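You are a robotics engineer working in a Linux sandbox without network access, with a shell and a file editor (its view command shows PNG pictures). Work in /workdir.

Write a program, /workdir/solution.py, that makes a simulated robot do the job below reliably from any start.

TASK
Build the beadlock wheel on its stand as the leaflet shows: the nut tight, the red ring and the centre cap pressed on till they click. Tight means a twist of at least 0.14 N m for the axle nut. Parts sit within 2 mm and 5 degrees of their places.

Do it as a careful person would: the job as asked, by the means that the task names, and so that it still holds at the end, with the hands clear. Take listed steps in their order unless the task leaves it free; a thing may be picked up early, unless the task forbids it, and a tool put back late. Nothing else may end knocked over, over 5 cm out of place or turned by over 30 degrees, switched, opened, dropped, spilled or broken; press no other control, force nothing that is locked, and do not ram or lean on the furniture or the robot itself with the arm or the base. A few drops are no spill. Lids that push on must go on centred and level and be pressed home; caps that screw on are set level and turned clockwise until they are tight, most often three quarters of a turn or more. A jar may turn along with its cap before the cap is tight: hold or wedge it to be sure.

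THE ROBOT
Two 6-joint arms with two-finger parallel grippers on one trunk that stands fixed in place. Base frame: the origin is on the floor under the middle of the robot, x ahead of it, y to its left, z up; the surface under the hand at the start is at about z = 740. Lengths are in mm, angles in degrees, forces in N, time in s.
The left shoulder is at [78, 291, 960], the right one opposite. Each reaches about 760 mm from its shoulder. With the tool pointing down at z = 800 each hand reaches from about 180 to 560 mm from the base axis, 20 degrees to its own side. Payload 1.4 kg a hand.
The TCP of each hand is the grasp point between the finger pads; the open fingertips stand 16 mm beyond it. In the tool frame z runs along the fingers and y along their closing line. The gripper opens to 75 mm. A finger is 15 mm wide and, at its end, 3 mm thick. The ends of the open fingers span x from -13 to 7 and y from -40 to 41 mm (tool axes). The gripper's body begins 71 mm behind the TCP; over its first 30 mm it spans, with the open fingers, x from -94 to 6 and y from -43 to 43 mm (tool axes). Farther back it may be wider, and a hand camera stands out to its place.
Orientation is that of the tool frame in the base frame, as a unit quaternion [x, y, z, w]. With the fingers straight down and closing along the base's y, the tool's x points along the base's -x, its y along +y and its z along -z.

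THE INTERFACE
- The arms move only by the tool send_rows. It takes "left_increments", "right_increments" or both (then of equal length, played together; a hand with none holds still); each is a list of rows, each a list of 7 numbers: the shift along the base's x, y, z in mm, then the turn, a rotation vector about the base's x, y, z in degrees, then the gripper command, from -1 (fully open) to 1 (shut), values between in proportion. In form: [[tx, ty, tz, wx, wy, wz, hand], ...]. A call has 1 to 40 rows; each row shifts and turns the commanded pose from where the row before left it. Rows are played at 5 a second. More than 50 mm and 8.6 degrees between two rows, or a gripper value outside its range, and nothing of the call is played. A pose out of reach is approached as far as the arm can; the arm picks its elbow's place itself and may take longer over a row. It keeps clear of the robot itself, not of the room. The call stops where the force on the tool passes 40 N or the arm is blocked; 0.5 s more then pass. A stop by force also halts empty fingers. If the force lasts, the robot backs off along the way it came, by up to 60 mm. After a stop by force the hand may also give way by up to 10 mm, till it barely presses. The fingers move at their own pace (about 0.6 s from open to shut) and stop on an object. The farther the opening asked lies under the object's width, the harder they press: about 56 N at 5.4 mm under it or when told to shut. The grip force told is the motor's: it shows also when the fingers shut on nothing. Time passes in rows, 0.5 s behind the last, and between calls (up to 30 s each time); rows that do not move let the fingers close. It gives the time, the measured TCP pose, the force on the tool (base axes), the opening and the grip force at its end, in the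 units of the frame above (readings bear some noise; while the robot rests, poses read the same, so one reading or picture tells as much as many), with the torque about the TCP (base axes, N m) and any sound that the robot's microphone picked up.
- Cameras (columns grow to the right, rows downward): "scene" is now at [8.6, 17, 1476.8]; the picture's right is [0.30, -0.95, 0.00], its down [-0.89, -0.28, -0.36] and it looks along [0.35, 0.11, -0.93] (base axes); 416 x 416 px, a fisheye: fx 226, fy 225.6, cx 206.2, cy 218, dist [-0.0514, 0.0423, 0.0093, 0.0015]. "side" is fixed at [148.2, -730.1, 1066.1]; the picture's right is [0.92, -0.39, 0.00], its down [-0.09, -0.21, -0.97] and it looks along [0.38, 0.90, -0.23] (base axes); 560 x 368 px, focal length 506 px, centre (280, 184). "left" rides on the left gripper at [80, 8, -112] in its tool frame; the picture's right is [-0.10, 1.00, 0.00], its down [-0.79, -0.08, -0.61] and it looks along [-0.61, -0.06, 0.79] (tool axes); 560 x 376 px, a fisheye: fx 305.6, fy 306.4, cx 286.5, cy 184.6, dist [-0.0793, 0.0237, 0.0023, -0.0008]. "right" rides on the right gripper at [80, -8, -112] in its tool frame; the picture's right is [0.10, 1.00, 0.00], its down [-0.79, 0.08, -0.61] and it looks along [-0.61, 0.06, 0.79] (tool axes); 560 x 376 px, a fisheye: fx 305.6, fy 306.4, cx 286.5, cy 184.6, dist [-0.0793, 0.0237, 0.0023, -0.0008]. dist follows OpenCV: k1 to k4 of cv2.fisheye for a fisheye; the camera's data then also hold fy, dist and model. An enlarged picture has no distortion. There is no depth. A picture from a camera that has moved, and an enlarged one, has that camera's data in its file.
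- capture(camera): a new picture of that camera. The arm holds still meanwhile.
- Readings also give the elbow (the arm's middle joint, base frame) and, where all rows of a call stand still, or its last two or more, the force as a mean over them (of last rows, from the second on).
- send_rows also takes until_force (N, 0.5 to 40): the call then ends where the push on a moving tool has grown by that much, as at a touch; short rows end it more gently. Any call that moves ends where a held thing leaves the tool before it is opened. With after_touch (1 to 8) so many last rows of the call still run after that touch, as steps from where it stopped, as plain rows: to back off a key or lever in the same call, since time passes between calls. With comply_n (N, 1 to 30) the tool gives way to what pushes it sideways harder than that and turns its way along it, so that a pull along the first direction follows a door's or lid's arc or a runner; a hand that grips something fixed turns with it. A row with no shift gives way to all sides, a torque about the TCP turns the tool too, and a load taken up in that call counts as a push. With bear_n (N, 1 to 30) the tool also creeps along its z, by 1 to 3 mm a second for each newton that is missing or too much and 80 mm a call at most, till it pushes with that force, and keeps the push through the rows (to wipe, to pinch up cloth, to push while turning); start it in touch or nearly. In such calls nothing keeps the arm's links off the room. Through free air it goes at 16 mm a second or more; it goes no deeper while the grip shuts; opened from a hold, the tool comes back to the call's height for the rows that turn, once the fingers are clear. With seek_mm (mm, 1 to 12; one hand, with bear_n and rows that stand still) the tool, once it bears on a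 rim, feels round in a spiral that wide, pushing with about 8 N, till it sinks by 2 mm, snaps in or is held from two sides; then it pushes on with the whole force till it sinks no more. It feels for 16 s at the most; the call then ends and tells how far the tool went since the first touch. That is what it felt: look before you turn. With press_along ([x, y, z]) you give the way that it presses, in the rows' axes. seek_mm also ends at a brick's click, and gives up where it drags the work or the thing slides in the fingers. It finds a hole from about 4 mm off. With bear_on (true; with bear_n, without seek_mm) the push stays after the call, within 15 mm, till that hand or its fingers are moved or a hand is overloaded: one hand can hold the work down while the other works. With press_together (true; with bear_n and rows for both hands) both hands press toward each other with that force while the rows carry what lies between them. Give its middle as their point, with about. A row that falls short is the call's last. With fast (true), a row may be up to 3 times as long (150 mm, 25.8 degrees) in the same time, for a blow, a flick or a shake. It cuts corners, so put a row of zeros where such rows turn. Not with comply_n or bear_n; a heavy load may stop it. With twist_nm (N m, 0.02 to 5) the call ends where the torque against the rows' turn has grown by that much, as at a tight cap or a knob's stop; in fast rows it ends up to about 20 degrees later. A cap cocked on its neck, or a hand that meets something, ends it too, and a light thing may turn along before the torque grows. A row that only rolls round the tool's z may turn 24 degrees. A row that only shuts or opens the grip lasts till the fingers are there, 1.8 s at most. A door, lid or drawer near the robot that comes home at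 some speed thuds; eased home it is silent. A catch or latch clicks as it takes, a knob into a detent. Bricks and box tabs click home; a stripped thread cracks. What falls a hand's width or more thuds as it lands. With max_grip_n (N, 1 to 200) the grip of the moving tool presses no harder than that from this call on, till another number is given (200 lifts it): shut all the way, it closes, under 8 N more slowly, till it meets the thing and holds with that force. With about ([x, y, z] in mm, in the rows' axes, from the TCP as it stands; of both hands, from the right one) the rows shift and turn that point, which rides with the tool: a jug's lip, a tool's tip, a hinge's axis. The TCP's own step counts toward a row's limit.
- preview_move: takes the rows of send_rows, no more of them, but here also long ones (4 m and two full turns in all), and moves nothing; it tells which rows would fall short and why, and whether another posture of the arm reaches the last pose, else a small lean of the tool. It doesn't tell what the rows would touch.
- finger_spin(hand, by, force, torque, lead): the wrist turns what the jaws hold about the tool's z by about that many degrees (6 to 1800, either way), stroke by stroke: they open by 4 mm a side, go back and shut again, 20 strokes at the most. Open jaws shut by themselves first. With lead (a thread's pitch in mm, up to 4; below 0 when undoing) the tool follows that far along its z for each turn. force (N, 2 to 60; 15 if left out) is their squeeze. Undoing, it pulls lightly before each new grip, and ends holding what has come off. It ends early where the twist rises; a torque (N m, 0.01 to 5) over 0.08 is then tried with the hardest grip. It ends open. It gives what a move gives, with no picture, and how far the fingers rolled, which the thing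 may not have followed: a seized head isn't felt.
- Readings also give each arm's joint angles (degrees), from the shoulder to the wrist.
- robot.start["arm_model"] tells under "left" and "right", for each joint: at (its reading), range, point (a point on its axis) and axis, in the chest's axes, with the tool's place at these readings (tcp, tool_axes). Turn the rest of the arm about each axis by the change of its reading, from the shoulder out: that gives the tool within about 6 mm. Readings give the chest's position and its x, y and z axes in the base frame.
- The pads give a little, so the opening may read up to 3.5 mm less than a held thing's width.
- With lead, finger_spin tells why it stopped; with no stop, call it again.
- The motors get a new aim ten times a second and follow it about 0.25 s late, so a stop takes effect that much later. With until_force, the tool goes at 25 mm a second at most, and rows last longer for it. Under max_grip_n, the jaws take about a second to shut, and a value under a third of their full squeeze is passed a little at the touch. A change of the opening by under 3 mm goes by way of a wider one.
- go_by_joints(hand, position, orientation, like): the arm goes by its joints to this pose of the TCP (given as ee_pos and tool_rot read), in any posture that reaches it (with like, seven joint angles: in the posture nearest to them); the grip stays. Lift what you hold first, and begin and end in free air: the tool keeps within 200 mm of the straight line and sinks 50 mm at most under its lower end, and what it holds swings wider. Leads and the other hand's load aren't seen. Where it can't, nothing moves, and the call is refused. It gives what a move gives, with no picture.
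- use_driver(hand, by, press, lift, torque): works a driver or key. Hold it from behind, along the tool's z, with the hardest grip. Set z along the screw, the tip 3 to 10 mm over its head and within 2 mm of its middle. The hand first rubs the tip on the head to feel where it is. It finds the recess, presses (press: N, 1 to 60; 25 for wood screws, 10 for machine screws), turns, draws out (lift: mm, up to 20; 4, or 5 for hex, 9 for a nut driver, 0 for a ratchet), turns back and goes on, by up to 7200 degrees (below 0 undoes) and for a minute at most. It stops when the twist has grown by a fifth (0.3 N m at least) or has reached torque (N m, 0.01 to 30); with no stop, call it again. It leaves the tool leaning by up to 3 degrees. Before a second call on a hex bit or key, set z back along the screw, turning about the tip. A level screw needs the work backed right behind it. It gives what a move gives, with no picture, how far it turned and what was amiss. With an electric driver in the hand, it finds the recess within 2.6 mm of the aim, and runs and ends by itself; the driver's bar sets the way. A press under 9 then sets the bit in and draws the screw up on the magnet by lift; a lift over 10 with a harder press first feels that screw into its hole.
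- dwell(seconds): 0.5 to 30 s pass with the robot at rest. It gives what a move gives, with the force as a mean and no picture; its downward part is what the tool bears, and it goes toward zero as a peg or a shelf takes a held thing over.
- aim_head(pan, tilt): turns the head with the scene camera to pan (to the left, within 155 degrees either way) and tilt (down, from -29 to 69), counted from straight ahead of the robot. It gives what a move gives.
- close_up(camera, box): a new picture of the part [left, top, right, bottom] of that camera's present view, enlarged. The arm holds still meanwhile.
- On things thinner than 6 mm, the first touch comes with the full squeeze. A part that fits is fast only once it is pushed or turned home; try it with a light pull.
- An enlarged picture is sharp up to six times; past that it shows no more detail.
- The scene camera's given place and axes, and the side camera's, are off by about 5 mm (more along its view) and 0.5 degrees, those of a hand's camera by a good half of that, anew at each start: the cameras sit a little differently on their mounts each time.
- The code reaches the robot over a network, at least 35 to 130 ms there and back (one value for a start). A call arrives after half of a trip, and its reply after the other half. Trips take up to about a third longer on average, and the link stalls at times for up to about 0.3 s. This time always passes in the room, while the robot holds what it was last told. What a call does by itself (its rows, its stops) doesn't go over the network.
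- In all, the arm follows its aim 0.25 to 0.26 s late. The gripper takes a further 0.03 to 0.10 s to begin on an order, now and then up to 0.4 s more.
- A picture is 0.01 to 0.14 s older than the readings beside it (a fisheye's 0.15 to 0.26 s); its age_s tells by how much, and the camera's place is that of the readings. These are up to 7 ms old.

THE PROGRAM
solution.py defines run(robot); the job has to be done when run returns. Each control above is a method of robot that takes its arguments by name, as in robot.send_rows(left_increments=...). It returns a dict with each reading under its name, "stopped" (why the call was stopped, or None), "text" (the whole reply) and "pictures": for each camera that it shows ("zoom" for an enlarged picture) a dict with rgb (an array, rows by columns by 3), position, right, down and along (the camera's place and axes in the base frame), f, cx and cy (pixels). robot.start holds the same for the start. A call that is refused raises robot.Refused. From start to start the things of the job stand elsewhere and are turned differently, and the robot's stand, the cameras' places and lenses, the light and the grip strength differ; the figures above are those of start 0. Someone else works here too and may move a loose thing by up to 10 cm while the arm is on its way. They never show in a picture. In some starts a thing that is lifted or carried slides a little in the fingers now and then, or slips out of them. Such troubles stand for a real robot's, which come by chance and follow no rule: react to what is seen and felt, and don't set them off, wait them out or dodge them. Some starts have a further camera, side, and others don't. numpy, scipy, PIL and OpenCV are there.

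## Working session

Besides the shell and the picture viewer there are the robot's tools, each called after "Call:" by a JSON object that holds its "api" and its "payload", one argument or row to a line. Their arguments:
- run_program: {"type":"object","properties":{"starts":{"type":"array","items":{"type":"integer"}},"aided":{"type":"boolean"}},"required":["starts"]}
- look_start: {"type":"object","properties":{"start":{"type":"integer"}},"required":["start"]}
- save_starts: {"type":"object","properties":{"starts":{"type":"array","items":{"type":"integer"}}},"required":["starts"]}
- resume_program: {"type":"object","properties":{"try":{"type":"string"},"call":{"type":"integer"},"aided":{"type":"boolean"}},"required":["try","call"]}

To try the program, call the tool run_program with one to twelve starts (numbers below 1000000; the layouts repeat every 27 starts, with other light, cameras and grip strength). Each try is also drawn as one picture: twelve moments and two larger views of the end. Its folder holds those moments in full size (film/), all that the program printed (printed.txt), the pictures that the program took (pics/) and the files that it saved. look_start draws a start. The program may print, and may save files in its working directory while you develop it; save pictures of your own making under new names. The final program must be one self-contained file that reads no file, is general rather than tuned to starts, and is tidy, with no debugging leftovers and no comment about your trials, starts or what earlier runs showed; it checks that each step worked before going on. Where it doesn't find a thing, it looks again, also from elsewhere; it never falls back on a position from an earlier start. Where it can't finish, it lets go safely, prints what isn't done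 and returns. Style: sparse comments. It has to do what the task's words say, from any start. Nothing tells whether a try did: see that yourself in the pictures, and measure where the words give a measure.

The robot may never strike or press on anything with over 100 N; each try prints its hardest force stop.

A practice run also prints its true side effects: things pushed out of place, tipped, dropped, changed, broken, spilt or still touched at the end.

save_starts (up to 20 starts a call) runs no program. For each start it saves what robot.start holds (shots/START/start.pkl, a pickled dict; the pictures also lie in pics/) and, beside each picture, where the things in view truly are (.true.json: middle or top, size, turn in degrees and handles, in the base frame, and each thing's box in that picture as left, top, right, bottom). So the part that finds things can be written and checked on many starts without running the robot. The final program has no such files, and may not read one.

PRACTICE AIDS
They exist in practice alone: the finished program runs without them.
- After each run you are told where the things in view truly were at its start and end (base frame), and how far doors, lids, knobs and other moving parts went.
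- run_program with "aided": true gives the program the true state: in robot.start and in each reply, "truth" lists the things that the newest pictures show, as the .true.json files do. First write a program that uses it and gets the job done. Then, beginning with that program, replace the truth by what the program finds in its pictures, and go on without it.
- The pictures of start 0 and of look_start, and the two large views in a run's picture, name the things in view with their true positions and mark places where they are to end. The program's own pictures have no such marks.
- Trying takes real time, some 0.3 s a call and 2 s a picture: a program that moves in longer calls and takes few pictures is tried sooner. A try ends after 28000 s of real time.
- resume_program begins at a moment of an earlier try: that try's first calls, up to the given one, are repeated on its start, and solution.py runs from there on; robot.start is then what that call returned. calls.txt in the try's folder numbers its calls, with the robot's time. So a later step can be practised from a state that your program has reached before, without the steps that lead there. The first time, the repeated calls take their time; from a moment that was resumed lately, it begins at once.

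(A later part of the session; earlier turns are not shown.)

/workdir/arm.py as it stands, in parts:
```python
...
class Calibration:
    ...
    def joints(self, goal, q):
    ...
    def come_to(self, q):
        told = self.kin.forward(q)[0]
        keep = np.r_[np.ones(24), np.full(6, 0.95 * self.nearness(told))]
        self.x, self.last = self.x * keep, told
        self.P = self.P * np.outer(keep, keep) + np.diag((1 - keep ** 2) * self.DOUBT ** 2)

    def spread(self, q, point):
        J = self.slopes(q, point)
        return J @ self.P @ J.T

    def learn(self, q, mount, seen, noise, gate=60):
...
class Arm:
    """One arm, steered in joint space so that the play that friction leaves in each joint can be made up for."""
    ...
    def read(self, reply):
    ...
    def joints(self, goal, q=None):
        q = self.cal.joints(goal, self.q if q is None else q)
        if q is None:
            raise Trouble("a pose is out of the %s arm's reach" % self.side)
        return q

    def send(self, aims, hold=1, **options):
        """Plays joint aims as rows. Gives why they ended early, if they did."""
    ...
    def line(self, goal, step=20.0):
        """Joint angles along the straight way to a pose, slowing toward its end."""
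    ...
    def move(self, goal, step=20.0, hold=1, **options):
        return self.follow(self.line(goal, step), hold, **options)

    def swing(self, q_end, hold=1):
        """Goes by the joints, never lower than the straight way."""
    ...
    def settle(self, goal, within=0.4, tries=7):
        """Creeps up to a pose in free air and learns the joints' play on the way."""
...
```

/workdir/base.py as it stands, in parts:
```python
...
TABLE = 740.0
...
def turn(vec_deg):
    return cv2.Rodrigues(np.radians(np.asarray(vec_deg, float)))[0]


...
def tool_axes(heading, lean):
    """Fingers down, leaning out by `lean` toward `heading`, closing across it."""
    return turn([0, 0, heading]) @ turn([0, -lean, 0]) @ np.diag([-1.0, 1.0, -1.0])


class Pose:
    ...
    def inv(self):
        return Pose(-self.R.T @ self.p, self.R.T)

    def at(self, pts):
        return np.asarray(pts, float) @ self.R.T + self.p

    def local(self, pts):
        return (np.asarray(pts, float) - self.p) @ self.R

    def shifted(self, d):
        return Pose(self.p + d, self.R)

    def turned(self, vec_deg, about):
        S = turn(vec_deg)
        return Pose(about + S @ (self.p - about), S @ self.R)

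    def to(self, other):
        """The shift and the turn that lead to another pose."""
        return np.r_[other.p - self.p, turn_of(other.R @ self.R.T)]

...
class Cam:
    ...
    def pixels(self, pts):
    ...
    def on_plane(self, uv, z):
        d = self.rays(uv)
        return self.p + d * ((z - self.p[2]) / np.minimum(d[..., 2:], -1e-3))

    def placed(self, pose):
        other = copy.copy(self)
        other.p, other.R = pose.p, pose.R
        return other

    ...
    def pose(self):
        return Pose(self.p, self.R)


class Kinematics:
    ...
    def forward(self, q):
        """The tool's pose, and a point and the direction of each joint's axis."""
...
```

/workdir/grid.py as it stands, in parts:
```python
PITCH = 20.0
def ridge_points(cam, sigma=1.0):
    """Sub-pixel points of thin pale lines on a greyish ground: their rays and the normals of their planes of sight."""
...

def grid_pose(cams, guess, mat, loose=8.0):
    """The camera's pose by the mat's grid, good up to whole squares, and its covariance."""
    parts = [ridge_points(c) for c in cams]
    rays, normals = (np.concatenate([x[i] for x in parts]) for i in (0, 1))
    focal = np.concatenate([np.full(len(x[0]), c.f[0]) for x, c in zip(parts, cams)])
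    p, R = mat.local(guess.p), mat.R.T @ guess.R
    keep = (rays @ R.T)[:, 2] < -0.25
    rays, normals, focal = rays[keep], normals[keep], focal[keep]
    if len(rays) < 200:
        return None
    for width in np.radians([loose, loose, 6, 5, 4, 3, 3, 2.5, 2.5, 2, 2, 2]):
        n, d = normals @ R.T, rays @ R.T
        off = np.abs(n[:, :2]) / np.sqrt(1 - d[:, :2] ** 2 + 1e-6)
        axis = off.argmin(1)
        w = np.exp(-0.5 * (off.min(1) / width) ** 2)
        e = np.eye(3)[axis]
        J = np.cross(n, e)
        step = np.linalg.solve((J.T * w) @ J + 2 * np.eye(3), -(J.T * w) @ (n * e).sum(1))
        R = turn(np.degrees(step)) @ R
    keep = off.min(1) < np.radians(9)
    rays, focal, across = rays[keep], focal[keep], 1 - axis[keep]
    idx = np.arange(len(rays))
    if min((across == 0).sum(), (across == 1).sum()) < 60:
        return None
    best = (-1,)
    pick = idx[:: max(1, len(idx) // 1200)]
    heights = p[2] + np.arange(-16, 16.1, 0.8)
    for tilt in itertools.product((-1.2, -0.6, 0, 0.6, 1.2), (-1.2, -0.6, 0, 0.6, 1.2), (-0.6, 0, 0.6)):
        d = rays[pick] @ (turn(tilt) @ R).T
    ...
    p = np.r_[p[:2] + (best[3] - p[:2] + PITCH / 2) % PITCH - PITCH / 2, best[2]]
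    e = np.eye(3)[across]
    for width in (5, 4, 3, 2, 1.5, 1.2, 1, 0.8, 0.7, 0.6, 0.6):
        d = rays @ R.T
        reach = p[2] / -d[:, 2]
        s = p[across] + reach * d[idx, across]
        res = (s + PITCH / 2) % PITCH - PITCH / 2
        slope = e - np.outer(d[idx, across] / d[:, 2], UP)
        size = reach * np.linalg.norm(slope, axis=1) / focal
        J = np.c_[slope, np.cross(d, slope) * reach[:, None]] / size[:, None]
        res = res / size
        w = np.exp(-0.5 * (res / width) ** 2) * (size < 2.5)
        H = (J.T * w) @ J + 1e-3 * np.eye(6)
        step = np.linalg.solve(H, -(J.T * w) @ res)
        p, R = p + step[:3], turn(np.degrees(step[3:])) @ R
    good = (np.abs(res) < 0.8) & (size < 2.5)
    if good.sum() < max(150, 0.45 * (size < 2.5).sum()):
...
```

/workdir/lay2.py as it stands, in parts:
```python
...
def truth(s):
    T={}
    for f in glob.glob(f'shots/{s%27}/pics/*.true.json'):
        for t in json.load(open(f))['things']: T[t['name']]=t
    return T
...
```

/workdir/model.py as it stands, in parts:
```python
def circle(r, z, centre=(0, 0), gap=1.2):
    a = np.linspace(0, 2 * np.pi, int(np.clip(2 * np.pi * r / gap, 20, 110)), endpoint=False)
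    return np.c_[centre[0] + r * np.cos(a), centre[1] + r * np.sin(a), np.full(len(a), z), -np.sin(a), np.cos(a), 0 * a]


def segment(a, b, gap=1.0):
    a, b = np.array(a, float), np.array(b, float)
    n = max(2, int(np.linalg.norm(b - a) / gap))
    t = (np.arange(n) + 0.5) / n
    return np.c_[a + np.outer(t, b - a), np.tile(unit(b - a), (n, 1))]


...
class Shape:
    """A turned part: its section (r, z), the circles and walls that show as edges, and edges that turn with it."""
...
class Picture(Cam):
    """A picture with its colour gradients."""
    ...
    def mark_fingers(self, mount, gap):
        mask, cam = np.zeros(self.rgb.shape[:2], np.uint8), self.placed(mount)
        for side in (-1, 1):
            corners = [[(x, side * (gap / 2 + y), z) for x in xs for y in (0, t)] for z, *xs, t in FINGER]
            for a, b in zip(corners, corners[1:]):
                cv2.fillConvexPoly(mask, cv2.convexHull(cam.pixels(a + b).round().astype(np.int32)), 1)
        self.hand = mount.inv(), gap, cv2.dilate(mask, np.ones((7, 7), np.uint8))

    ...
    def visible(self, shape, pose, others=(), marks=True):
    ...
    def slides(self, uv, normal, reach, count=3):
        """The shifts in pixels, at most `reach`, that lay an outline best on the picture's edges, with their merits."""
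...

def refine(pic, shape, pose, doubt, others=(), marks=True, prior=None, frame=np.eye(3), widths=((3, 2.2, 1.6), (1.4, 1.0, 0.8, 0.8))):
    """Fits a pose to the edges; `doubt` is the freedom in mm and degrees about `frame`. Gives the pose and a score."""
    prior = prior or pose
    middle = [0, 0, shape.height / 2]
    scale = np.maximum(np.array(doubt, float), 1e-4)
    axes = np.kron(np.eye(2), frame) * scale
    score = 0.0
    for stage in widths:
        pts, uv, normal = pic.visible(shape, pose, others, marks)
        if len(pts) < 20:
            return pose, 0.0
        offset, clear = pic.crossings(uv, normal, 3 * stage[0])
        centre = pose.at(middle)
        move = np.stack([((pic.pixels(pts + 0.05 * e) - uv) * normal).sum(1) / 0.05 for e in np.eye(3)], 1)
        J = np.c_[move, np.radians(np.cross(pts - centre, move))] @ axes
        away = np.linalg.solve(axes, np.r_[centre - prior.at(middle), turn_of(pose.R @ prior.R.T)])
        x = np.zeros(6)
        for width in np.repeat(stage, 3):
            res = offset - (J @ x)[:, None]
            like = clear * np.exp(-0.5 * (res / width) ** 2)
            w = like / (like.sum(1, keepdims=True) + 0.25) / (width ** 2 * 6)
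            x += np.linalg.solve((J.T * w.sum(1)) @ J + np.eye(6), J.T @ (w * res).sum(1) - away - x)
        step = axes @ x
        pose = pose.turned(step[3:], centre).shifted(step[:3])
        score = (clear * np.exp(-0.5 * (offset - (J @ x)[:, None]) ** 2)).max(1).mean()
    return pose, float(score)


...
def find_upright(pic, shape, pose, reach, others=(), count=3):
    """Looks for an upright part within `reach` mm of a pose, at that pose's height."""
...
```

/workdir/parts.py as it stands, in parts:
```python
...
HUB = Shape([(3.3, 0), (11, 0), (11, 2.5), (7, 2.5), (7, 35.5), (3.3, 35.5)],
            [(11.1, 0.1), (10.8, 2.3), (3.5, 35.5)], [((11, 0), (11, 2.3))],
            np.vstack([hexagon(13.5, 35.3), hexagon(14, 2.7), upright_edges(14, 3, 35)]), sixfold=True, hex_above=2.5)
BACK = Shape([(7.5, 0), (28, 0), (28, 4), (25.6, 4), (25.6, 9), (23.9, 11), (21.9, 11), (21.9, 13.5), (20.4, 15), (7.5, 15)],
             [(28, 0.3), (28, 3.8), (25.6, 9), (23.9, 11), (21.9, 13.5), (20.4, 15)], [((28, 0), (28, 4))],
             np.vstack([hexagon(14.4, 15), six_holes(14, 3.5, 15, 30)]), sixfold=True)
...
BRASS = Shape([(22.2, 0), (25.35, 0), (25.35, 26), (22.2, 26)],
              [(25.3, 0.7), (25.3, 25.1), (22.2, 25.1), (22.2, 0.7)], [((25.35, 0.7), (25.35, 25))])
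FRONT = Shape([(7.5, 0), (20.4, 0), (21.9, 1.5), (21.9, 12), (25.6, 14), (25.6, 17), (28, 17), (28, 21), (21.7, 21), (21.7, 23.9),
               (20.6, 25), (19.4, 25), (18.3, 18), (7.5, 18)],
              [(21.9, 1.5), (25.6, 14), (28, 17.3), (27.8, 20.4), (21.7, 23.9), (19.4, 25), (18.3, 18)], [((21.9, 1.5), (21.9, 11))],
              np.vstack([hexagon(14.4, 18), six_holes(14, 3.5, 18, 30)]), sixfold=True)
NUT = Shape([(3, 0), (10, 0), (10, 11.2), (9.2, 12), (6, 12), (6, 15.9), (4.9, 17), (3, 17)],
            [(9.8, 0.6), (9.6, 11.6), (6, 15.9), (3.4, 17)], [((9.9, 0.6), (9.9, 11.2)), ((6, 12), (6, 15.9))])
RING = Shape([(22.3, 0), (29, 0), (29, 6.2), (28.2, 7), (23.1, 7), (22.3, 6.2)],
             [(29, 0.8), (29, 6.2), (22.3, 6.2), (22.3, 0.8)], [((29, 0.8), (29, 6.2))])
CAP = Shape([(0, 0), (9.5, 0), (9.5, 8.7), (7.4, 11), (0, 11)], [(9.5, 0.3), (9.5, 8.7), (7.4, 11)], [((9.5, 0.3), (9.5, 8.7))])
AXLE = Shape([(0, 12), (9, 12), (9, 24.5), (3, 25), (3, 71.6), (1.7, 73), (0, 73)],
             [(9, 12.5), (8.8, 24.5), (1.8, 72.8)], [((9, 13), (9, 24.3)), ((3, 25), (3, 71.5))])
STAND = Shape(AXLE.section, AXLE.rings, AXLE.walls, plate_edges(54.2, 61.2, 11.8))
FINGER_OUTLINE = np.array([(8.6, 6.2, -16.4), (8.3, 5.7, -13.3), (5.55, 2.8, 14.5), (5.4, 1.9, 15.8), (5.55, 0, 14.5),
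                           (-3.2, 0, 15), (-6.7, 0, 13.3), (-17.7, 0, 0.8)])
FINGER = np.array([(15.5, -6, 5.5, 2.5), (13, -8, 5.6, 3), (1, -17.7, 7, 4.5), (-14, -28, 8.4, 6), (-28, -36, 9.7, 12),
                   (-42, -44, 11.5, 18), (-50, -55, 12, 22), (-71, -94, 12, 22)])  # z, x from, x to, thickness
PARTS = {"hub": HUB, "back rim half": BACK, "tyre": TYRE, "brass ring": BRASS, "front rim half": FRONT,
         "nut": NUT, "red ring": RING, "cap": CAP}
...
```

View /workdir/v/a.png

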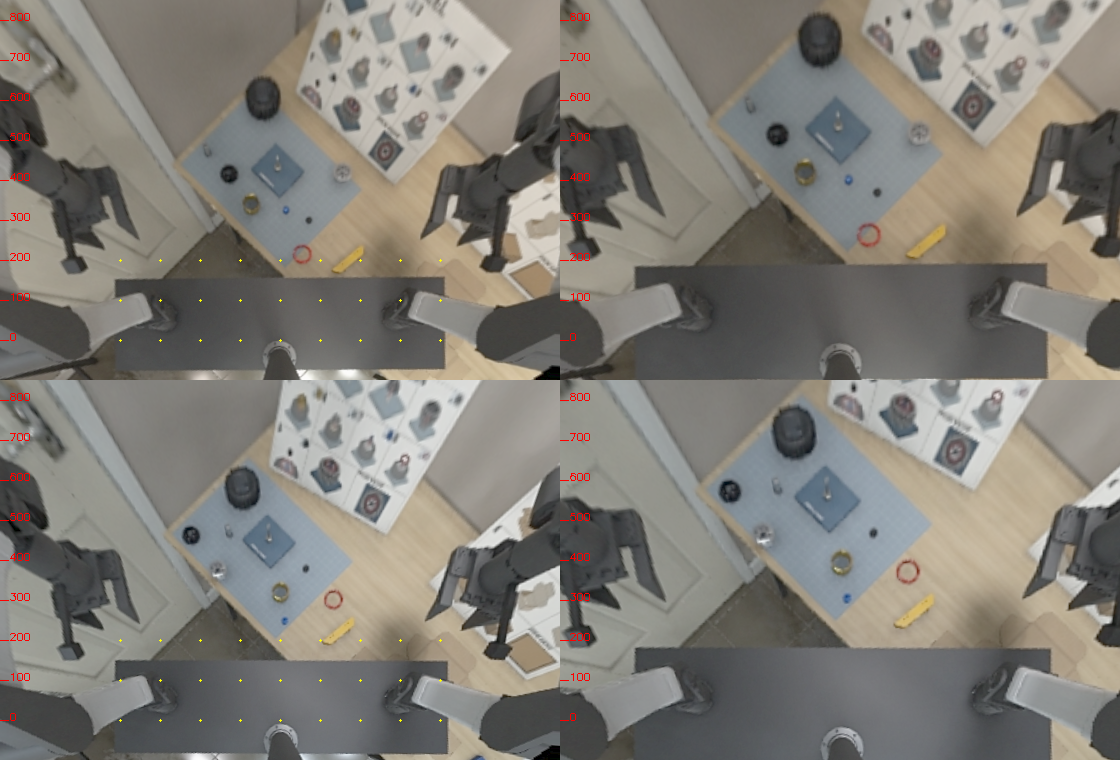

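```bash
cd /workdir && python3 - <<'EOF'
import re
s=open('grid.py').read()
s=s.replace('''def grid_pose(cams, guess, mat, loose=8.0):
    """The camera's pose by the mat's grid, good up to whole squares, and its covariance."""
    parts = [ridge_points(c) for c in cams]
    rays, normals = (np.concatenate([x[i] for x in parts]) for i in (0, 1))
    focal = np.concatenate([np.full(len(x[0]), c.f[0]) for x, c in zip(parts, cams)])
    p, R = mat.local(guess.p), mat.R.T @ guess.R
    keep = (rays @ R.T)[:, 2] < -0.25
    rays, normals, focal = rays[keep], normals[keep], focal[keep]
''','''def grid_pose(cam, mat, loose=8.0):
    """The camera's pose by the mat's grid, good up to whole squares, and its covariance."""
    rays, normals, _ = ridge_points(cam)
    p, R = mat.local(cam.p), mat.R.T @ cam.R
    keep = (rays @ R.T)[:, 2] < -0.2
    rays, normals = rays[keep], normals[keep]
''')
s=s.replace("rays, focal, across = rays[keep], focal[keep], 1 - axis[keep]","rays, across = rays[keep], 1 - axis[keep]")
s=s.replace("axis=1) / focal","axis=1) / cam.f[0]")
open('grid.py','w').write(s)
EOF
cat > plan.py <<'EOF'


class Grip:
    """A pinch across a part: its width there, the heights of the fingertips and of the contact, the opening before it."""

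    def __init__(self, width, low, bite, opening, leans=(0, 10, 20, 30), aside=0.0):
        self.width, self.low, self.bite, self.opening, self.leans, self.aside = width, low, bite, opening, leans, aside

    def tool(self, foot, heading, lean, cant=0.0):
        """The tool's pose on an upright part; `cant` slopes the closing line."""
        pad = np.array([(x, 0, z) for z, x, _, _ in FINGER[:5]] + [(x, 0, z) for z, _, x, _ in FINGER[4::-1]]) @ tool_axes(0, lean).T
        level = pad[:, 2].min() + self.bite - self.low
        cuts = [a + (b - a) * (level - a[2]) / (b[2] - a[2]) for a, b in zip(pad, np.roll(pad, 1, 0)) if (a[2] < level) != (b[2] < level)]
        near, far = min(c[0] for c in cuts), max(c[0] for c in cuts)
        tool = Pose([-min((near + far) / 2, near + 9), 0, -level], tool_axes(0, lean)).turned([cant, 0, 0], np.zeros(3))
        return Pose(foot, turn([0, 0, heading])) @ tool.shifted([0, self.aside, self.bite])


def hand_points(gap):
    """Points on the fingers, and on the gripper's body, wrist and camera, in the tool's frame."""
    fingers = [(x, s * (gap / 2 + y), z) for z, x0, x1, t in FINGER for x in np.linspace(x0, x1, 4) for y in (0, t) for s in (-1, 1)]
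    body = list(itertools.product(np.linspace(-94, 10, 6), (-44, -22, 0, 22, 44), (-71, -101)))
    wrist = [(-45 + 42 * np.cos(a), 42 * np.sin(a), z) for a in np.arange(8) * np.pi / 4 for z in (-130, -170, -210)]
    lens = [(80, 0, -112) + turn([0, -38, 0]) @ c for c in itertools.product((-15, 0, 15), (-23, 0, 23), (-28, 4))]
    boom = [(x, 0, -100 - x / 3) for x in (25, 45, 65)]
    return np.array(fingers, float), np.array(body + wrist + lens + boom, float)


class Room:
    """What the hands must keep off."""

    def __init__(self):
        self.stand, self.slope, self.places = None, None, {}

    def distance(self, pts, without=()):
        x, _, z = pts.T
        found = [np.maximum(x - 160, np.abs(z - 880) - 25)]
        on_stand = np.abs(self.stand.local(pts))
        found.append(np.max(on_stand - [55, 62, 12], axis=1))
        bodies = [(pose.p, shape.radius, shape.height) for shape, pose in self.places.items() if shape not in without]
        for p, r, h in bodies + [(self.stand.p, 4, 78)] * (AXLE not in without):
            found.append(np.maximum(np.hypot(*(pts - p).T[:2]) - r, z - p[2] - h))
        if self.slope is not None:
            u, v, w = self.slope[0].local(pts).T
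            found.append(np.maximum(0.85 * (0.55 * w - u), np.abs(v) - self.slope[1]))
        return np.min(found, axis=0)

    def clearance(self, tool, gap, without=()):
        fingers, body = (tool.at(pts) for pts in hand_points(gap))
        return min(self.distance(fingers, without).min() + 3, self.distance(body).min() - 4, body[:, 2].min() - TABLE - 4)


def posture(arm, tool):
    """Joint angles for a pose, and a cost that grows as they near their limits."""
    out = tool.p[:2] - arm.kin.pts[0, :2]
    if np.linalg.norm(out) > 740:
        return None, np.inf
    bearing = np.degrees(np.arctan2(out[1], out[0]))
    seed = arm.kin.q0 + [0, 10, 0, 0, 0, 0]
    here = arm.kin.forward(seed)[0].p[:2] - arm.kin.pts[0, :2]
    seed[0] += (bearing - np.degrees(np.arctan2(here[1], here[0]))) * arm.kin.axes[0, 2]
    seed[5] = 0
    q = arm.cal.joints(tool, seed)
    if q is None:
        return None, np.inf
    margin = np.minimum(q - arm.kin.lim[:, 0], arm.kin.lim[:, 1] - q)
    return (q, np.exp(-margin / [10, 10, 14, 6, 10, 14]).sum() * 6) if margin.min() > 3 else (None, np.inf)
EOF
cat > t19.py <<'EOF'
from util import *
exec(open('plan.py').read())
class R: pass
st=pickle.load(open('shots/2/start.pkl','rb'));r=R();r.start=st
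A=[Arm(r,'left'),Arm(r,'right')]
g=Grip(56,.8,2.5,70)
for a in A:
  print(a.kin.lim.T,a.kin.q0)
  for p,h,l in (([400,0,740],0,0),([400,0,740],-45*a.sign,0),([500,0,740],-30*a.sign,20),([500,0,740],30*a.sign,20),([300,0,740],60,0),([300,0,740],-60,0),([650,0,740],-30*a.sign,50)):
    t=time.time();T=g.tool(np.array(p),h,l);print(a.side,p,h,l,T.p,*posture(a,T),round(time.time()-t,3))
EOF
python3 t19.py
```

```text
[[-148.  -88.   16.  -88.    2. -118.]
 [ 173.  118.  175.   88.  178.  118.]] [15.01 11.94 96.74 71.08 89.78 14.74]
left [400, 0, 740] 0 0 [399.1   0.  756.3] [38.04 61.14 63.73 55.12 90.   38.04] 0.26457766179479586 0.006
left [400, 0, 740] -45 0 [399.37   0.63 756.3 ] [41.71 63.9  58.25 57.84 90.   -3.29] 0.3622768802969753 0.004
left [500, 0, 740] -30 20 [498.16   1.06 757.25] [34.41 61.84 61.97 36.24 91.5   4.14] 0.25070779060191584 0.004
left [500, 0, 740] 30 20 [498.16  -1.06 757.25] [ 36.    69.43  45.99  56.15 108.2   64.65] 0.9190656159821275 0.004
left [300, 0, 740] 60 0 [299.55  -0.78 756.3 ] [ 45.1   38.49 107.68  33.82  90.   105.1 ] 2.4408081471950713 0.004
left [300, 0, 740] -60 0 [299.55   0.78 756.3 ] [52.18 48.16 89.19 42.64 90.   -7.82] 0.04409452962568553 0.003
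left [650, 0, 740] -30 50 [643.13   3.97 754.98] [26.34 70.57 57.71  1.78 87.19 -2.35] 0.3599767335189604 0.004
[[-148.  -88.   16.  -88.    2. -118.]
 [ 173.  118.  175.   88.  178.  118.]] [45.55 19.32 87.02 73.44 89.32 44.95]
right [400, 0, 740] 0 0 [399.1   0.  756.3] [38.07 61.21 63.61 55.18 90.   38.08] 0.26673530932413786 0.004
right [400, 0, 740] 45 0 [399.37  -0.63 756.3 ] [41.74 63.96 58.13 57.9  90.   -3.26] 0.3653164326667177 0.004
right [500, 0, 740] 30 20 [498.16  -1.06 757.25] [34.44 61.89 61.9  36.27 91.52  4.18] 0.25200488919512426 0.003
right [500, 0, 740] -30 20 [498.16   1.06 757.25] [ 36.04  69.55  45.76  56.27 108.21  64.69] 0.9322109196412388 0.004
right [300, 0, 740] 60 0 [299.55  -0.78 756.3 ] [52.21 48.2  89.12 42.68 90.   -7.78] 0.0442990538680261 0.003
right [300, 0, 740] -60 0 [299.55   0.78 756.3 ] [ 45.14  38.54 107.59  33.87  90.   105.15] 2.4480743843696597 0.004
right [650, 0, 740] 30 50 [643.13  -3.97 754.98] [26.37 70.6  57.67  1.78 87.22 -2.33] 0.3609240601453074 0.004
```

```bash
cd /workdir && cat > bench.py <<'EOF'


class Eyes:
    """Finds things with the hand cameras, which are placed in the room by the mat's grid."""

    def __init__(self, robot, room):
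        self.robot, self.room = robot, room
        self.mat, self.anchored = None, []

    def snap(self, arm, point, size):
        """An enlarged hand picture, about `size` mm wide at a point."""
        cam = arm.lens.placed(arm.tool @ arm.mount)
        h, w = cam.rgb.shape[:2]
        half = int(np.clip(size / 2 * cam.f[0] / np.linalg.norm(point - cam.p), 47, h / 2 - 1))
        u, v = (int(c) for c in np.clip(cam.pixels(point), half, [w - half, h - half]))
        arm.read(self.robot.close_up(camera=arm.side, box=[u - half, v - half, u + half, v + half]))
        pic = Picture(arm.reply["pictures"]["zoom"])
        pic.mount = arm.mount @ (arm.told @ arm.nominal).inv() @ pic.pose
        pic.mark_fingers(pic.mount, arm.gap)
        return pic.placed(arm.tool @ pic.mount)

    def fit_fingers(self, arm):
        """Finds how the camera sits on the hand by the outline of the open fingers."""
        pic = self.snap(arm, arm.tool.p, 150)
        pic, pic.hand = pic.placed(pic.mount), None
        lines = [(FINGER_OUTLINE + [0, arm.gap / 2, 0]) * [1, side, 1] for side in (-1, 1)]
        fingers = Shape([(0, 0), (1, 0), (1, 1)], [], marks=np.vstack([segment(a, b, 0.5) for c in lines for a, b in zip(c, c[1:])]))
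        _, uv, normal = pic.visible(fingers, Pose([0, 0, 0]))
        px = pic.f[0] / 150
        fits = [refine(pic, fingers, Pose(pic.R @ np.r_[shift / px, 0]), [4, 4, 4, 0.2, 0.2, 0.2], widths=COARSE_TO_FINE)
                for shift, _ in pic.slides(uv, normal, 9 * px)]
        pose, score = max(fits, key=lambda fit: fit[1])
        note("fingers", pose.p, score)
        if score > 0.55:
            arm.mount = arm.mount.shifted(-pose.p)
        return score > 0.55

    def grid_views(self, arm):
        """Wide pictures of the mat with the camera's pose by its grid, the likeliest view first."""
        cam = arm.lens.placed(arm.tool @ arm.mount)
        uv = np.array([(u, 130) for u in (286, 187, 373)])
        spots = cam.on_plane(uv, TABLE)
        far = np.linalg.norm((spots - self.room.stand.p)[:, :2], axis=1)
        for i in np.argsort(np.maximum(far, 130) + [0, 15, 15]):
            pic = self.snap(arm, spots[i], 2000)
            found = grid_pose(pic, self.mat)
            if found:
                yield pic, found[0], found[1] + np.diag([0.1, 0.1, 0.1, 0.03, 0.03, 0.03]) ** 2

    def anchor(self, arm):
        """Ties an arm to the mat's squares by the stand."""
        room = self.room
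        arm.cal.come_to(arm.q)
        for wide, seen, noise in self.grid_views(arm):
            close = self.snap(arm, room.stand.at([0, 0, 25]), 230)
            close = close.placed(seen @ wide.pose.inv() @ close.pose)
            stand, score = find_upright(close, STAND, room.stand, 45, count=5)
            note("anchor", wide.pose.to(seen), stand.p - room.stand.p, stand.yaw, score)
            if score < 0.35:
                continue
            shift = (room.stand.p - stand.p) * [1, 1, 0]
            if self.anchored:
                shift = self.mat.R @ (np.round(shift @ self.mat.R / PITCH) * PITCH)
            else:
                self.mat = self.mat.shifted(shift)
            if arm.cal.learn(arm.q, wide.mount, seen.shifted(shift), noise):
                room.stand = stand.shifted(shift)
                self.anchored.append(arm)
                return True
        return False

    def fix(self, arm):
        """Finds where the hand truly is."""
        arm.cal.come_to(arm.q)
        for pic, seen, noise in self.grid_views(arm):
            weight = np.linalg.inv(arm.cal.spread(arm.q, seen.p) + noise)
            options = [seen.shifted(self.mat.R @ [i * PITCH, j * PITCH, 0]) for i in (-1, 0, 1) for j in (-1, 0, 1)]
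            seen = min(options, key=lambda pose: pic.pose.to(pose) @ weight @ pic.pose.to(pose))
            note("fix", pic.pose.to(seen), round(pic.pose.to(seen) @ weight @ pic.pose.to(seen)), np.sqrt(np.diag(noise)[:3]))
            if arm.cal.learn(arm.q, pic.mount, seen, noise):
                return True
        note("no fix")
        return False
EOF
python3 - <<'EOF'
s=open('/workdir/model.py').read()
s=s.replace('''def refine(pic, shape, pose, doubt, others=(), marks=True, prior=None, frame=np.eye(3), widths=((3, 2.2, 1.6), (1.4, 1.0, 0.8, 0.8))):''','''COARSE_TO_FINE = ((5, 4, 3), (3, 2.2, 1.6), (1.4, 1.0, 0.8, 0.8))


def refine(pic, shape, pose, doubt, others=(), marks=True, prior=None, frame=np.eye(3), widths=COARSE_TO_FINE[1:]):''')
open('/workdir/model.py','w').write(s)
EOF
python3 - <<'EOF'
import sys;sys.path.insert(0,'/workdir')
import os;os.chdir('/workdir')
from lay2 import truth
N={'HUB':'hexagon hub','BACK':'back rim half','TYRE':'crawler tyre','BRASS':'brass weight ring','FRONT':'front rim half','NUT':'axle nut','RING':'beadlock ring','CAP':'centre cap','STAND':'wheel stand'}
L=[{k:[*truth(s)[v]['centre'][:2],truth(s)[v]['yaw']] for k,v in N.items()} for s in range(27)]
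import pickle
Q=[pickle.load(open(f'shots/{s}/start.pkl','rb'))['left_ee_pos'] for s in range(27)]
open('devdata.py','w').write('\nLAY=%r\nLEFT=%r\n'%(L,Q))
print(L[2],truth(2)['hexagon hub'])
EOF
cat > dev.py <<'EOF'

np.set_printoptions(suppress=True,precision=2,linewidth=200)
def note(*a):
    print(*[round(float(x),2) if isinstance(x,(float,np.floating)) else x for x in a])
def show(name,pic,items,others=(),size=560):
    im=(255*(pic.rgb/255.)**.6).astype(np.uint8)
    for s,p in items:
        for q in pic.visible(s,p,others)[1]: cv2.circle(im,(int(q[0]*16),int(q[1]*16)),10,(0,255,0),-1,cv2.LINE_AA,4)
    show.n=getattr(show,'n',0)+1
    cv2.imwrite('%02d_%s.png'%(show.n,name),im[:,:,::-1])
def cheat(robot,room,eyes):
    s=int(np.argmin(np.linalg.norm(np.array(LEFT)-robot.start['left_ee_pos'],axis=1)))
    for k,(x,y,a) in LAY[s].items():
        if k=='STAND': room.stand=Pose([x,y,TABLE],turn([0,0,a+90]))
        else: room.places[globals()[k]]=Pose([x,y,TABLE],turn([0,0,a]))
    eyes.mat=Pose(room.stand.p,room.stand.R)
EOF
cat > e5.py <<'EOF'

def run(robot):
    room=Room();eyes=Eyes(robot,room);cheat(robot,room,eyes)
    A=[Arm(robot,'left'),Arm(robot,'right')]
    for a in A: a.swing(a.joints(Pose([215,340*a.sign,990],tool_axes(14*a.sign,0))))
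    for a in A:
        def bearing(p): return np.degrees(np.arctan2(*(p-a.kin.pts[0])[1::-1]))
        S=room.stand.p
        a.swing(posture(a,Pose(S+[0,0,140],tool_axes(bearing(S),20)))[0],3)
        eyes.fit_fingers(a)
        note(eyes.anchor(a),room.stand.p)
        for sh in (HUB,BACK,NUT,BRASS,FRONT,RING,CAP):
            P=room.places[sh]
            goal=Pose(P.p+[0,0,75],tool_axes(bearing(P.p),15))
            q,c=posture(a,goal)
            if q is None or room.clearance(goal,75)<5: continue
            a.move(a.tool.shifted([0,0,880-a.tool.p[2]]),hold=0)
            a.swing(posture(a,Pose(P.p+[0,0,140],goal.R))[0],0)
            a.move(goal,hold=3)
            note('arrive',a.tool.to(goal))
            eyes.fix(a)
            pic=eyes.snap(a,P.at([0,0,sh.height/2]),2*sh.radius+50)
            p,sc=find_upright(pic,sh,P,15)
            show('part',pic,[(sh,p)])
            note(a.side,[k for k,v in PARTS.items() if v is sh],p.p-P.p,(p.yaw-P.yaw+30)%60-30,sc)
            t=a.reply['time'];m=a.settle(goal);a.send([],2);note('settle',m,a.tool.to(goal),a.reply['time']-t)
        a.move(a.tool.shifted([0,0,880-a.tool.p[2]]),hold=0)
        a.swing(a.joints(Pose([215,340*a.sign,990],tool_axes(14*a.sign,0))))
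        note(a.play)
EOF
cat > build.sh <<'EOF'
#!/bin/bash
cd /workdir; cat base.py grid.py model.py parts.py sight.py arm.py plan.py bench.py "$@" > solution.py; python3 -m py_compile solution.py
EOF
chmod +x build.sh; ./build.sh devdata.py dev.py e5.py
```

```text
{'HUB': [350.0, 168.0, -35.0], 'BACK': [320.0, 329.0, 13.0], 'TYRE': [472.0, 311.0, -101.0], 'BRASS': [381.0, -103.0, 50.0], 'FRONT': [467.0, 32.0, -161.0], 'NUT': [365.0, 72.0, -16.0], 'RING': [583.0, 102.0, -93.0], 'CAP': [312.0, 68.0, -90.0], 'STAND': [465.0, 165.0, -90.0]} {'name': 'hexagon hub', 'centre': [350.0, 168.0, 758.0], 'size': [22.0, 22.0, 36.0], 'yaw': -35.0, 'tilt': 0, 'foot_top_z': [740.0, 775.0], 'box': [239, 68, 261, 95]}
```

Call:
{"api": "run_program", "payload": {
  "starts": [2]
}}

```text
start 2: the program crashed; ended at 10 s after 4 calls; force stops 0; side effects: none; picture: runs/009_start2/film.png
truly, at the start (base frame, mm): hexagon hub middle [350.0, 168.0, 758.0], turned -35.0 degrees; back rim half middle [320.0, 329.0, 748.0], turned 13.0 degrees; brass weight ring middle [381.0, -103.0, 753.0], turned 50.0 degrees; crawler tyre middle [472.0, 311.0, 762.0], turned -101.0 degrees; front rim half middle [467.0, 32.0, 753.0], turned -161.0 degrees; axle nut middle [365.0, 72.0, 748.0], turned -16.0 degrees; beadlock ring middle [583.0, 102.0, 743.0], turned -93.0 degrees; centre cap middle [312.0, 68.0, 745.0], turned -90.0 degrees; wheel stand middle [465.0, 165.0, 776.0], turned -90.0 degrees; printed bumper middle [420.0, -185.0, 749.0], turned -6.0 degrees; brown mailer left inner wall middle [402.0, -299.0, 741.0], turned to -0.0 degrees (shut 90.0, open 0.0); brown mailer left wall top middle [402.0, -330.0, 741.0], turned to -0.0 degrees (shut 90.0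, open 0.0); brown mailer left front ear middle [323.0, -373.0, 741.0], turned to -0.0 degrees (shut 90.0, open 0.0); brown mailer left outer wall middle [402.0, -363.0, 741.0], turned to -0.0 degrees (shut 90.0, open 0.0); door lever middle [139.0, 572.0, 1021.0], turned to -0.0 degrees (shut 0.0, open 40.0); wheel leaflet middle [740.0, 110.0, 873.0], turned -90.0 degrees
truly, at the end (base frame, mm): hexagon hub middle [350.0, 168.0, 758.0], turned -35.0 degrees; back rim half middle [320.0, 329.0, 748.0], turned 13.0 degrees; brass weight ring middle [381.0, -103.0, 753.0], turned 50.0 degrees; crawler tyre middle [472.0, 311.0, 762.0], turned -101.0 degrees; front rim half middle [467.0, 32.0, 753.0], turned -161.0 degrees; axle nut middle [365.0, 72.0, 748.0], turned -16.0 degrees; beadlock ring middle [583.0, 102.0, 743.0], turned -93.0 degrees; centre cap middle [312.0, 68.0, 745.0], turned -90.0 degrees; wheel stand middle [465.0, 165.0, 776.0], turned -90.0 degrees; brown mailer left front ear middle [323.0, -373.0, 741.0], turned to -0.0 degrees (shut 90.0, open 0.0); wheel leaflet middle [740.0, 110.0, 873.0], turned -90.0 degrees; brown mailer front wall middle [322.0, -480.0, 741.0], turned to 0.0 degrees (shut 90.0, open 0.0); brown mailer left wall top middle [402.0, -330.0, 741.0], turned to -0.0 degrees (shut 90.0, open 0.0); brown mailer left outer wall middle [402.0, -363.0, 741.0], turned to -0.0 degrees (shut 90.0, open 0.0); brown mailer left inner wall middle [402.0, -299.0, 741.0], turned to -0.0 degrees (shut 90.0, open 0.0); brown mailer middle [402.0, -480.0, 741.0], turned -90.0 degrees
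truly, parts that move: brown mailer left inner wall turns from 90 (shut) to 0 (open) degrees: -0 at the start, -0 to -0 on the way, -0 at the end; brown mailer left wall top turns from 90 (shut) to 0 (open) degrees: -0 at the start, -0 to -0 on the way, -0 at the end; brown mailer left front ear turns from 90 (shut) to 0 (open) degrees: -0 at the start, -0 to -0 on the way, -0 at the end; brown mailer left outer wall turns from 90 (shut) to 0 (open) degrees: -0 at the start, -0 to -0 on the way, -0 at the end; door lever turns from 0 (shut) to 40 (open) degrees: -0 at the start, -0 to -0 on the way, -0 at the end; door turns from 0 (shut) to 100 (open) degrees: 0 at the start, 0 to 0 on the way, 0 at the end; brown mailer front wall turns from 90 (shut) to 0 (open) degrees: 0 at the start, 0 to 0 on the way, 0 at the end
Traceback (most recent call last):
  File "solution.py", line 955, in run
    eyes.fit_fingers(a)
    ~~~~~~~~~~~~~~~~^^^
  File "solution.py", line 867, in fit_fingers
    pic = self.snap(arm, arm.tool.p, 150)
  File "solution.py", line 859, in snap
    arm.read(self.robot.close_up(camera=arm.side, box=[u - half, v - half, u + half, v + half]))
    ~~~~~~~~^^^^^^^^^^^^^^^^^^^^^^^^^^^^^^^^^^^^^^^^^^^^^^^^^^^^^^^^^^^^^^^^^^^^^^^^^^^^^^^^^^^^
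  File "solution.py", line 676, in read
    self.reply, self.gap = reply, reply[s + "_finger_gap"]
                                  ~~~~~^^^^^^^^^^^^^^^^^^^
KeyError: 'left_finger_gap'
```

```bash
cd /workdir && python3 - <<'EOF'
s=open('bench.py').read()
s=s.replace('''        arm.read(self.robot.close_up(camera=arm.side, box=[u - half, v - half, u + half, v + half]))
        pic = Picture(arm.reply["pictures"]["zoom"])
''','''        pic = Picture(self.robot.close_up(camera=arm.side, box=[u - half, v - half, u + half, v + half])["pictures"]["zoom"])
        if np.linalg.norm((arm.told @ arm.nominal).p - pic.p) > .35: note("creep", (arm.told @ arm.nominal).p - pic.p)
''')
open('bench.py','w').write(s)
EOF
./build.sh devdata.py dev.py e5.py
```

```text
(no output)
```

Call:
{"api": "run_program", "payload": {
  "starts": [2]
}}

```text
start 2: the program crashed; ended at 101 s after 77 calls; force stops 0; side effects: none; picture: runs/010_start2/film.png
truly, at the start (base frame, mm): hexagon hub middle [350.0, 168.0, 758.0], turned -35.0 degrees; back rim half middle [320.0, 329.0, 748.0], turned 13.0 degrees; brass weight ring middle [381.0, -103.0, 753.0], turned 50.0 degrees; crawler tyre middle [472.0, 311.0, 762.0], turned -101.0 degrees; front rim half middle [467.0, 32.0, 753.0], turned -161.0 degrees; axle nut middle [365.0, 72.0, 748.0], turned -16.0 degrees; beadlock ring middle [583.0, 102.0, 743.0], turned -93.0 degrees; centre cap middle [312.0, 68.0, 745.0], turned -90.0 degrees; wheel stand middle [465.0, 165.0, 776.0], turned -90.0 degrees; printed bumper middle [420.0, -185.0, 749.0], turned -6.0 degrees; brown mailer left inner wall middle [402.0, -299.0, 741.0], turned to -0.0 degrees (shut 90.0, open 0.0); brown mailer left wall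 top middle [402.0, -330.0, 741.0], turned to -0.0 degrees (shut 90.0, open 0.0); brown mailer left front ear middle [323.0, -373.0, 741.0], turned to -0.0 degrees (shut 90.0, open 0.0); brown mailer left outer wall middle [402.0, -363.0, 741.0], turned to -0.0 degrees (shut 90.0, open 0.0); door lever middle [139.0, 572.0, 1021.0], turned to -0.0 degrees (shut 0.0, open 40.0); wheel leaflet middle [740.0, 110.0, 873.0], turned -90.0 degrees
truly, at the end (base frame, mm): hexagon hub middle [350.0, 168.0, 758.0], turned -35.0 degrees; back rim half middle [320.0, 329.0, 748.0], turned 13.0 degrees; brass weight ring middle [381.0, -103.0, 753.0], turned 50.0 degrees; crawler tyre middle [472.0, 311.0, 762.0], turned -101.0 degrees; front rim half middle [467.0, 32.0, 753.0], turned -161.0 degrees; axle nut middle [365.0, 72.0, 748.0], turned -16.0 degrees; beadlock ring middle [583.0, 102.0, 743.0], turned -93.0 degrees; centre cap middle [312.0, 68.0, 745.0], turned -90.0 degrees; door lever middle [139.0, 572.0, 1021.0], turned to -0.0 degrees (shut 0.0, open 40.0); brown mailer left front ear middle [323.0, -373.0, 741.0], turned to -0.0 degrees (shut 90.0, open 0.0); brown mailer front wall middle [322.0, -480.0, 741.0], turned to 0.0 degrees (shut 90.0, open 0.0); brown mailer left wall top middle [402.0, -330.0, 741.0], turned to -0.0 degrees (shut 90.0, open 0.0); brown mailer left outer wall middle [402.0, -363.0, 741.0], turned to -0.0 degrees (shut 90.0, open 0.0); brown mailer left inner wall middle [402.0, -299.0, 741.0], turned to -0.0 degrees (shut 90.0, open 0.0); brown mailer middle [402.0, -480.0, 741.0], turned -90.0 degrees; printed bumper middle [420.0, -185.0, 749.0], turned -6.0 degrees
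truly, parts that move: brown mailer left inner wall turns from 90 (shut) to 0 (open) degrees: -0 at the start, -0 to -0 on the way, -0 at the end; brown mailer left wall top turns from 90 (shut) to 0 (open) degrees: -0 at the start, -0 to -0 on the way, -0 at the end; brown mailer left front ear turns from 90 (shut) to 0 (open) degrees: -0 at the start, -0 to -0 on the way, -0 at the end; brown mailer left outer wall turns from 90 (shut) to 0 (open) degrees: -0 at the start, -0 to -0 on the way, -0 at the end; door lever turns from 0 (shut) to 40 (open) degrees: -0 at the start, -0 to -0 on the way, -0 at the end; door turns from 0 (shut) to 100 (open) degrees: 0 at the start, 0 to 0 on the way, 0 at the end; brown mailer front wall turns from 90 (shut) to 0 (open) degrees: 0 at the start, 0 to 0 on the way, 0 at the end; brown mailer left back ear turns from 90 (shut) to 0 (open) degrees: 0 at the start, 0 to 0 on the way, 0 at the end
0.2  0.18 0.19]
creep [ 0.14 -0.34  0.21]
left ['hub'] [ 0.17 -0.05  0.  ] 0.27 0.54
settle [ 0.32  0.18  0.14 -0.1  -0.01 -0.23] [ 0.65  0.07  0.41 -0.11 -0.05 -0.22] 2.6
arrive [ 1.33 -0.54  0.34 -0.19 -0.23 -0.06]
creep [0.47 0.14 0.15]
fix [ 1.06 -1.22 16.45 -5.33 13.06 -1.96] 834 [2.42 2.52 1.  ]
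creep [0.57 0.14 0.25]
fix [ 1.94  0.45  0.67 -0.37 -0.28 -0.33] 9 [0.28 0.38 0.33]
creep [0.67 0.14 0.25]
left ['back rim half'] [-0.36  0.45 -0.  ] 0.48 0.65
settle [ 0.73  0.45  0.91  0.03 -0.32  0.03] [ 0.65  0.44  0.88  0.03 -0.32  0.03] 10.2
arrive [-0.18 -1.07 -1.87  0.08  0.01 -0.24]
fix [-0.76 -0.24 -0.89  0.14 -0.14  0.15] 2 [0.21 0.2  0.18]
left ['nut'] [-0.33  0.09  0.  ] 0.0 0.57
settle [ 0.54 -0.05 -1.4   0.1   0.14 -0.  ] [ 0.64 -0.08 -1.47  0.1   0.14  0.07] 9.1
arrive [ 1.36  1.12 -4.3   0.34  0.11  0.24]
fix [-1.92 -0.72 -1.08  0.19 -0.71  0.1 ] 10 [0.72 1.01 0.34]
left ['brass ring'] [-0.24 -0.49  0.  ] 0.0 0.66
settle [-0.44 -0.53  0.97 -0.17 -0.1   0.04] [-0.44 -0.62  0.98 -0.18 -0.1   0.04] 9.3
arrive [-0.01  0.44 -3.43  0.08  0.31  0.04]
creep [-0.26 -0.06  0.35]
fix [-0.53 -1.51  0.57 -0.12  0.31 -0.21] 15 [0.75 0.75 0.38]
creep [-0.26 -0.06  0.45]
left ['front rim half'] [ 0.69  0.12 -0.  ] 0.09 0.71
settle [ 0.12  0.04  0.33 -0.1  -0.1   0.02] [-0.01  0.07  0.24 -0.1  -0.1   0.01] 6.9
arrive [ 0.65 -2.04  1.97 -0.37 -0.32 -0.25]
fix [-0.18  1.04 -0.61  0.08 -0.23  0.11] 3 [1.23 1.51 1.  ]
left ['cap'] [-0.54 -0.94  0.  ] -0.0 0.51
settle [-0.04 -0.27  0.18 -0.09 -0.01 -0.03] [-0.1  -0.48  0.51 -0.11 -0.06 -0.06] 9.3
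[[-0.36 -1.15 -0.64 -0.87 -0.75 -0.45]
 [ 0.3   1.04  0.85  0.38  0.08  0.39]]
Traceback (most recent call last):
  File "solution.py", line 954, in run
    a.swing(posture(a,Pose(S+[0,0,140],tool_axes(bearing(S),20)))[0],3)
    ~~~~~~~^^^^^^^^^^^^^^^^^^^^^^^^^^^^^^^^^^^^^^^^^^^^^^^^^^^^^^^^^^^^
  File "solution.py", line 746, in swing
    a, b = self.kin.forward(self.q)[0], self.kin.forward(q_end)[0]
                                        ~~~~~~~~~~~~~~~~^^^^^^^
  File "solution.py", line 129, in forward
    for a, p, d in zip(self.axes, self.pts, np.radians(q - self.q0)):
                                                       ~~^~~~~~~~~
TypeError: unsupported operand type(s) for -: 'NoneType' and 'float'
```

```bash
cd /workdir && head -12 runs/010_start2/printed.txt; python3 - <<'EOF'
import json,numpy as np
np.set_printoptions(suppress=True,precision=2,linewidth=170)
log=json.load(open('runs/007_start2/log.json'))
for r in log[:20]: print(r[0][0],np.array(r[1]),np.array(r[3]))
EOF
```

```text
creep [-0.13  0.12  0.47]
fingers [-4.04 -0.83  0.01] 0.84
creep [-0.23  0.12  0.47]
creep [-0.23  0.22  0.37]
anchor [ 2.44 14.71  0.31 -1.52  0.23  2.53] [ 5.3  15.51  0.  ] 0.05 0.63
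True [465. 165. 740.]
arrive [ 0.9   0.35  0.2  -0.17 -0.16 -0.13]
fix [ 0.25  0.12 -0.27 -0.08 -0.16  0.1 ] 1 [0.2  0.18 0.19]
creep [ 0.14 -0.34  0.21]
left ['hub'] [ 0.17 -0.05  0.  ] 0.27 0.54
settle [ 0.32  0.18  0.14 -0.1  -0.01 -0.23] [ 0.65  0.07  0.41 -0.11 -0.05 -0.22] 2.6
arrive [ 1.33 -0.54  0.34 -0.19 -0.23 -0.06]
0.5 [-0.03 -0.79  0.9   0.99 -0.08  0.5 ] [ 0.22 -0.62  0.5   0.47  0.09  0.58]
1.0 [0.59 0.03 0.9  0.96 0.59 0.55] [ 0.71 -0.17  0.49  0.63  0.38  0.61]
1.25 [0.85 0.08 0.86 0.99 0.81 0.91] [0.85 0.18 0.54 0.94 0.55 0.64]
1.5 [1.11 0.36 0.96 0.97 0.9  0.93] [1.29 0.49 0.86 1.04 0.93 0.98]
1.6 [1.28 0.63 0.85 1.07 1.15 1.17] [1.29 0.51 1.09 1.01 0.91 0.98]
1.7 [1.32 0.49 1.34 0.87 1.27 1.33] [1.5  0.56 1.24 1.07 1.11 1.08]
1.8 [1.43 0.61 1.26 1.09 1.36 1.32] [1.47 0.68 1.19 1.24 1.2  1.4 ]
2.0 [1.45 0.72 1.7  1.1  1.29 1.6 ] [1.68 1.26 1.15 1.64 1.33 1.5 ]
1.0 [1.12 0.76 1.55 1.21 1.23 1.51] [1.33 1.06 1.34 1.28 1.26 1.39]
0.6 [1.03 0.68 1.64 1.09 1.19 1.19] [0.82 1.14 1.2  1.09 1.08 0.99]
0.3 [0.62 0.83 1.37 1.27 0.83 0.83] [0.47 1.12 1.19 0.97 0.77 0.73]
0.0 [0.49 0.73 0.73 1.19 0.82 0.69] [0.15 0.96 0.83 0.65 0.39 0.29]
-0.2 [0.2  0.74 0.7  0.93 0.53 0.3 ] [0.11 1.08 0.64 0.49 0.3  0.25]
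-0.4 [0.01 0.66 0.12 0.51 0.3  0.13] [-0.26  1.    0.06  0.44  0.13 -0.01]
-0.6 [-0.1   0.64  0.06  0.59  0.26  0.02] [-0.42  0.95  0.04  0.27 -0.08 -0.06]
-0.7 [-0.45  0.65 -0.03  0.35 -0.26 -0.26] [-0.5   0.72 -0.06 -0.21 -0.14 -0.37]
-0.8 [-0.47  0.66 -0.1   0.41 -0.27 -0.28] [-0.54  0.68 -0.04 -0.3  -0.25 -0.41]
-1.5 [-1.14  0.09 -0.66 -0.37 -0.81 -1.01] [-1.31  0.02 -0.71 -0.73 -0.85 -1.17]
-1.5 [-1.15  0.07 -0.69 -0.44 -0.8  -1.03] [-1.27  0.   -0.7  -0.83 -0.73 -1.13]
1.5 [1.1  0.35 0.83 0.87 0.77 0.57] [1.   0.56 0.49 1.18 0.62 0.57]
```

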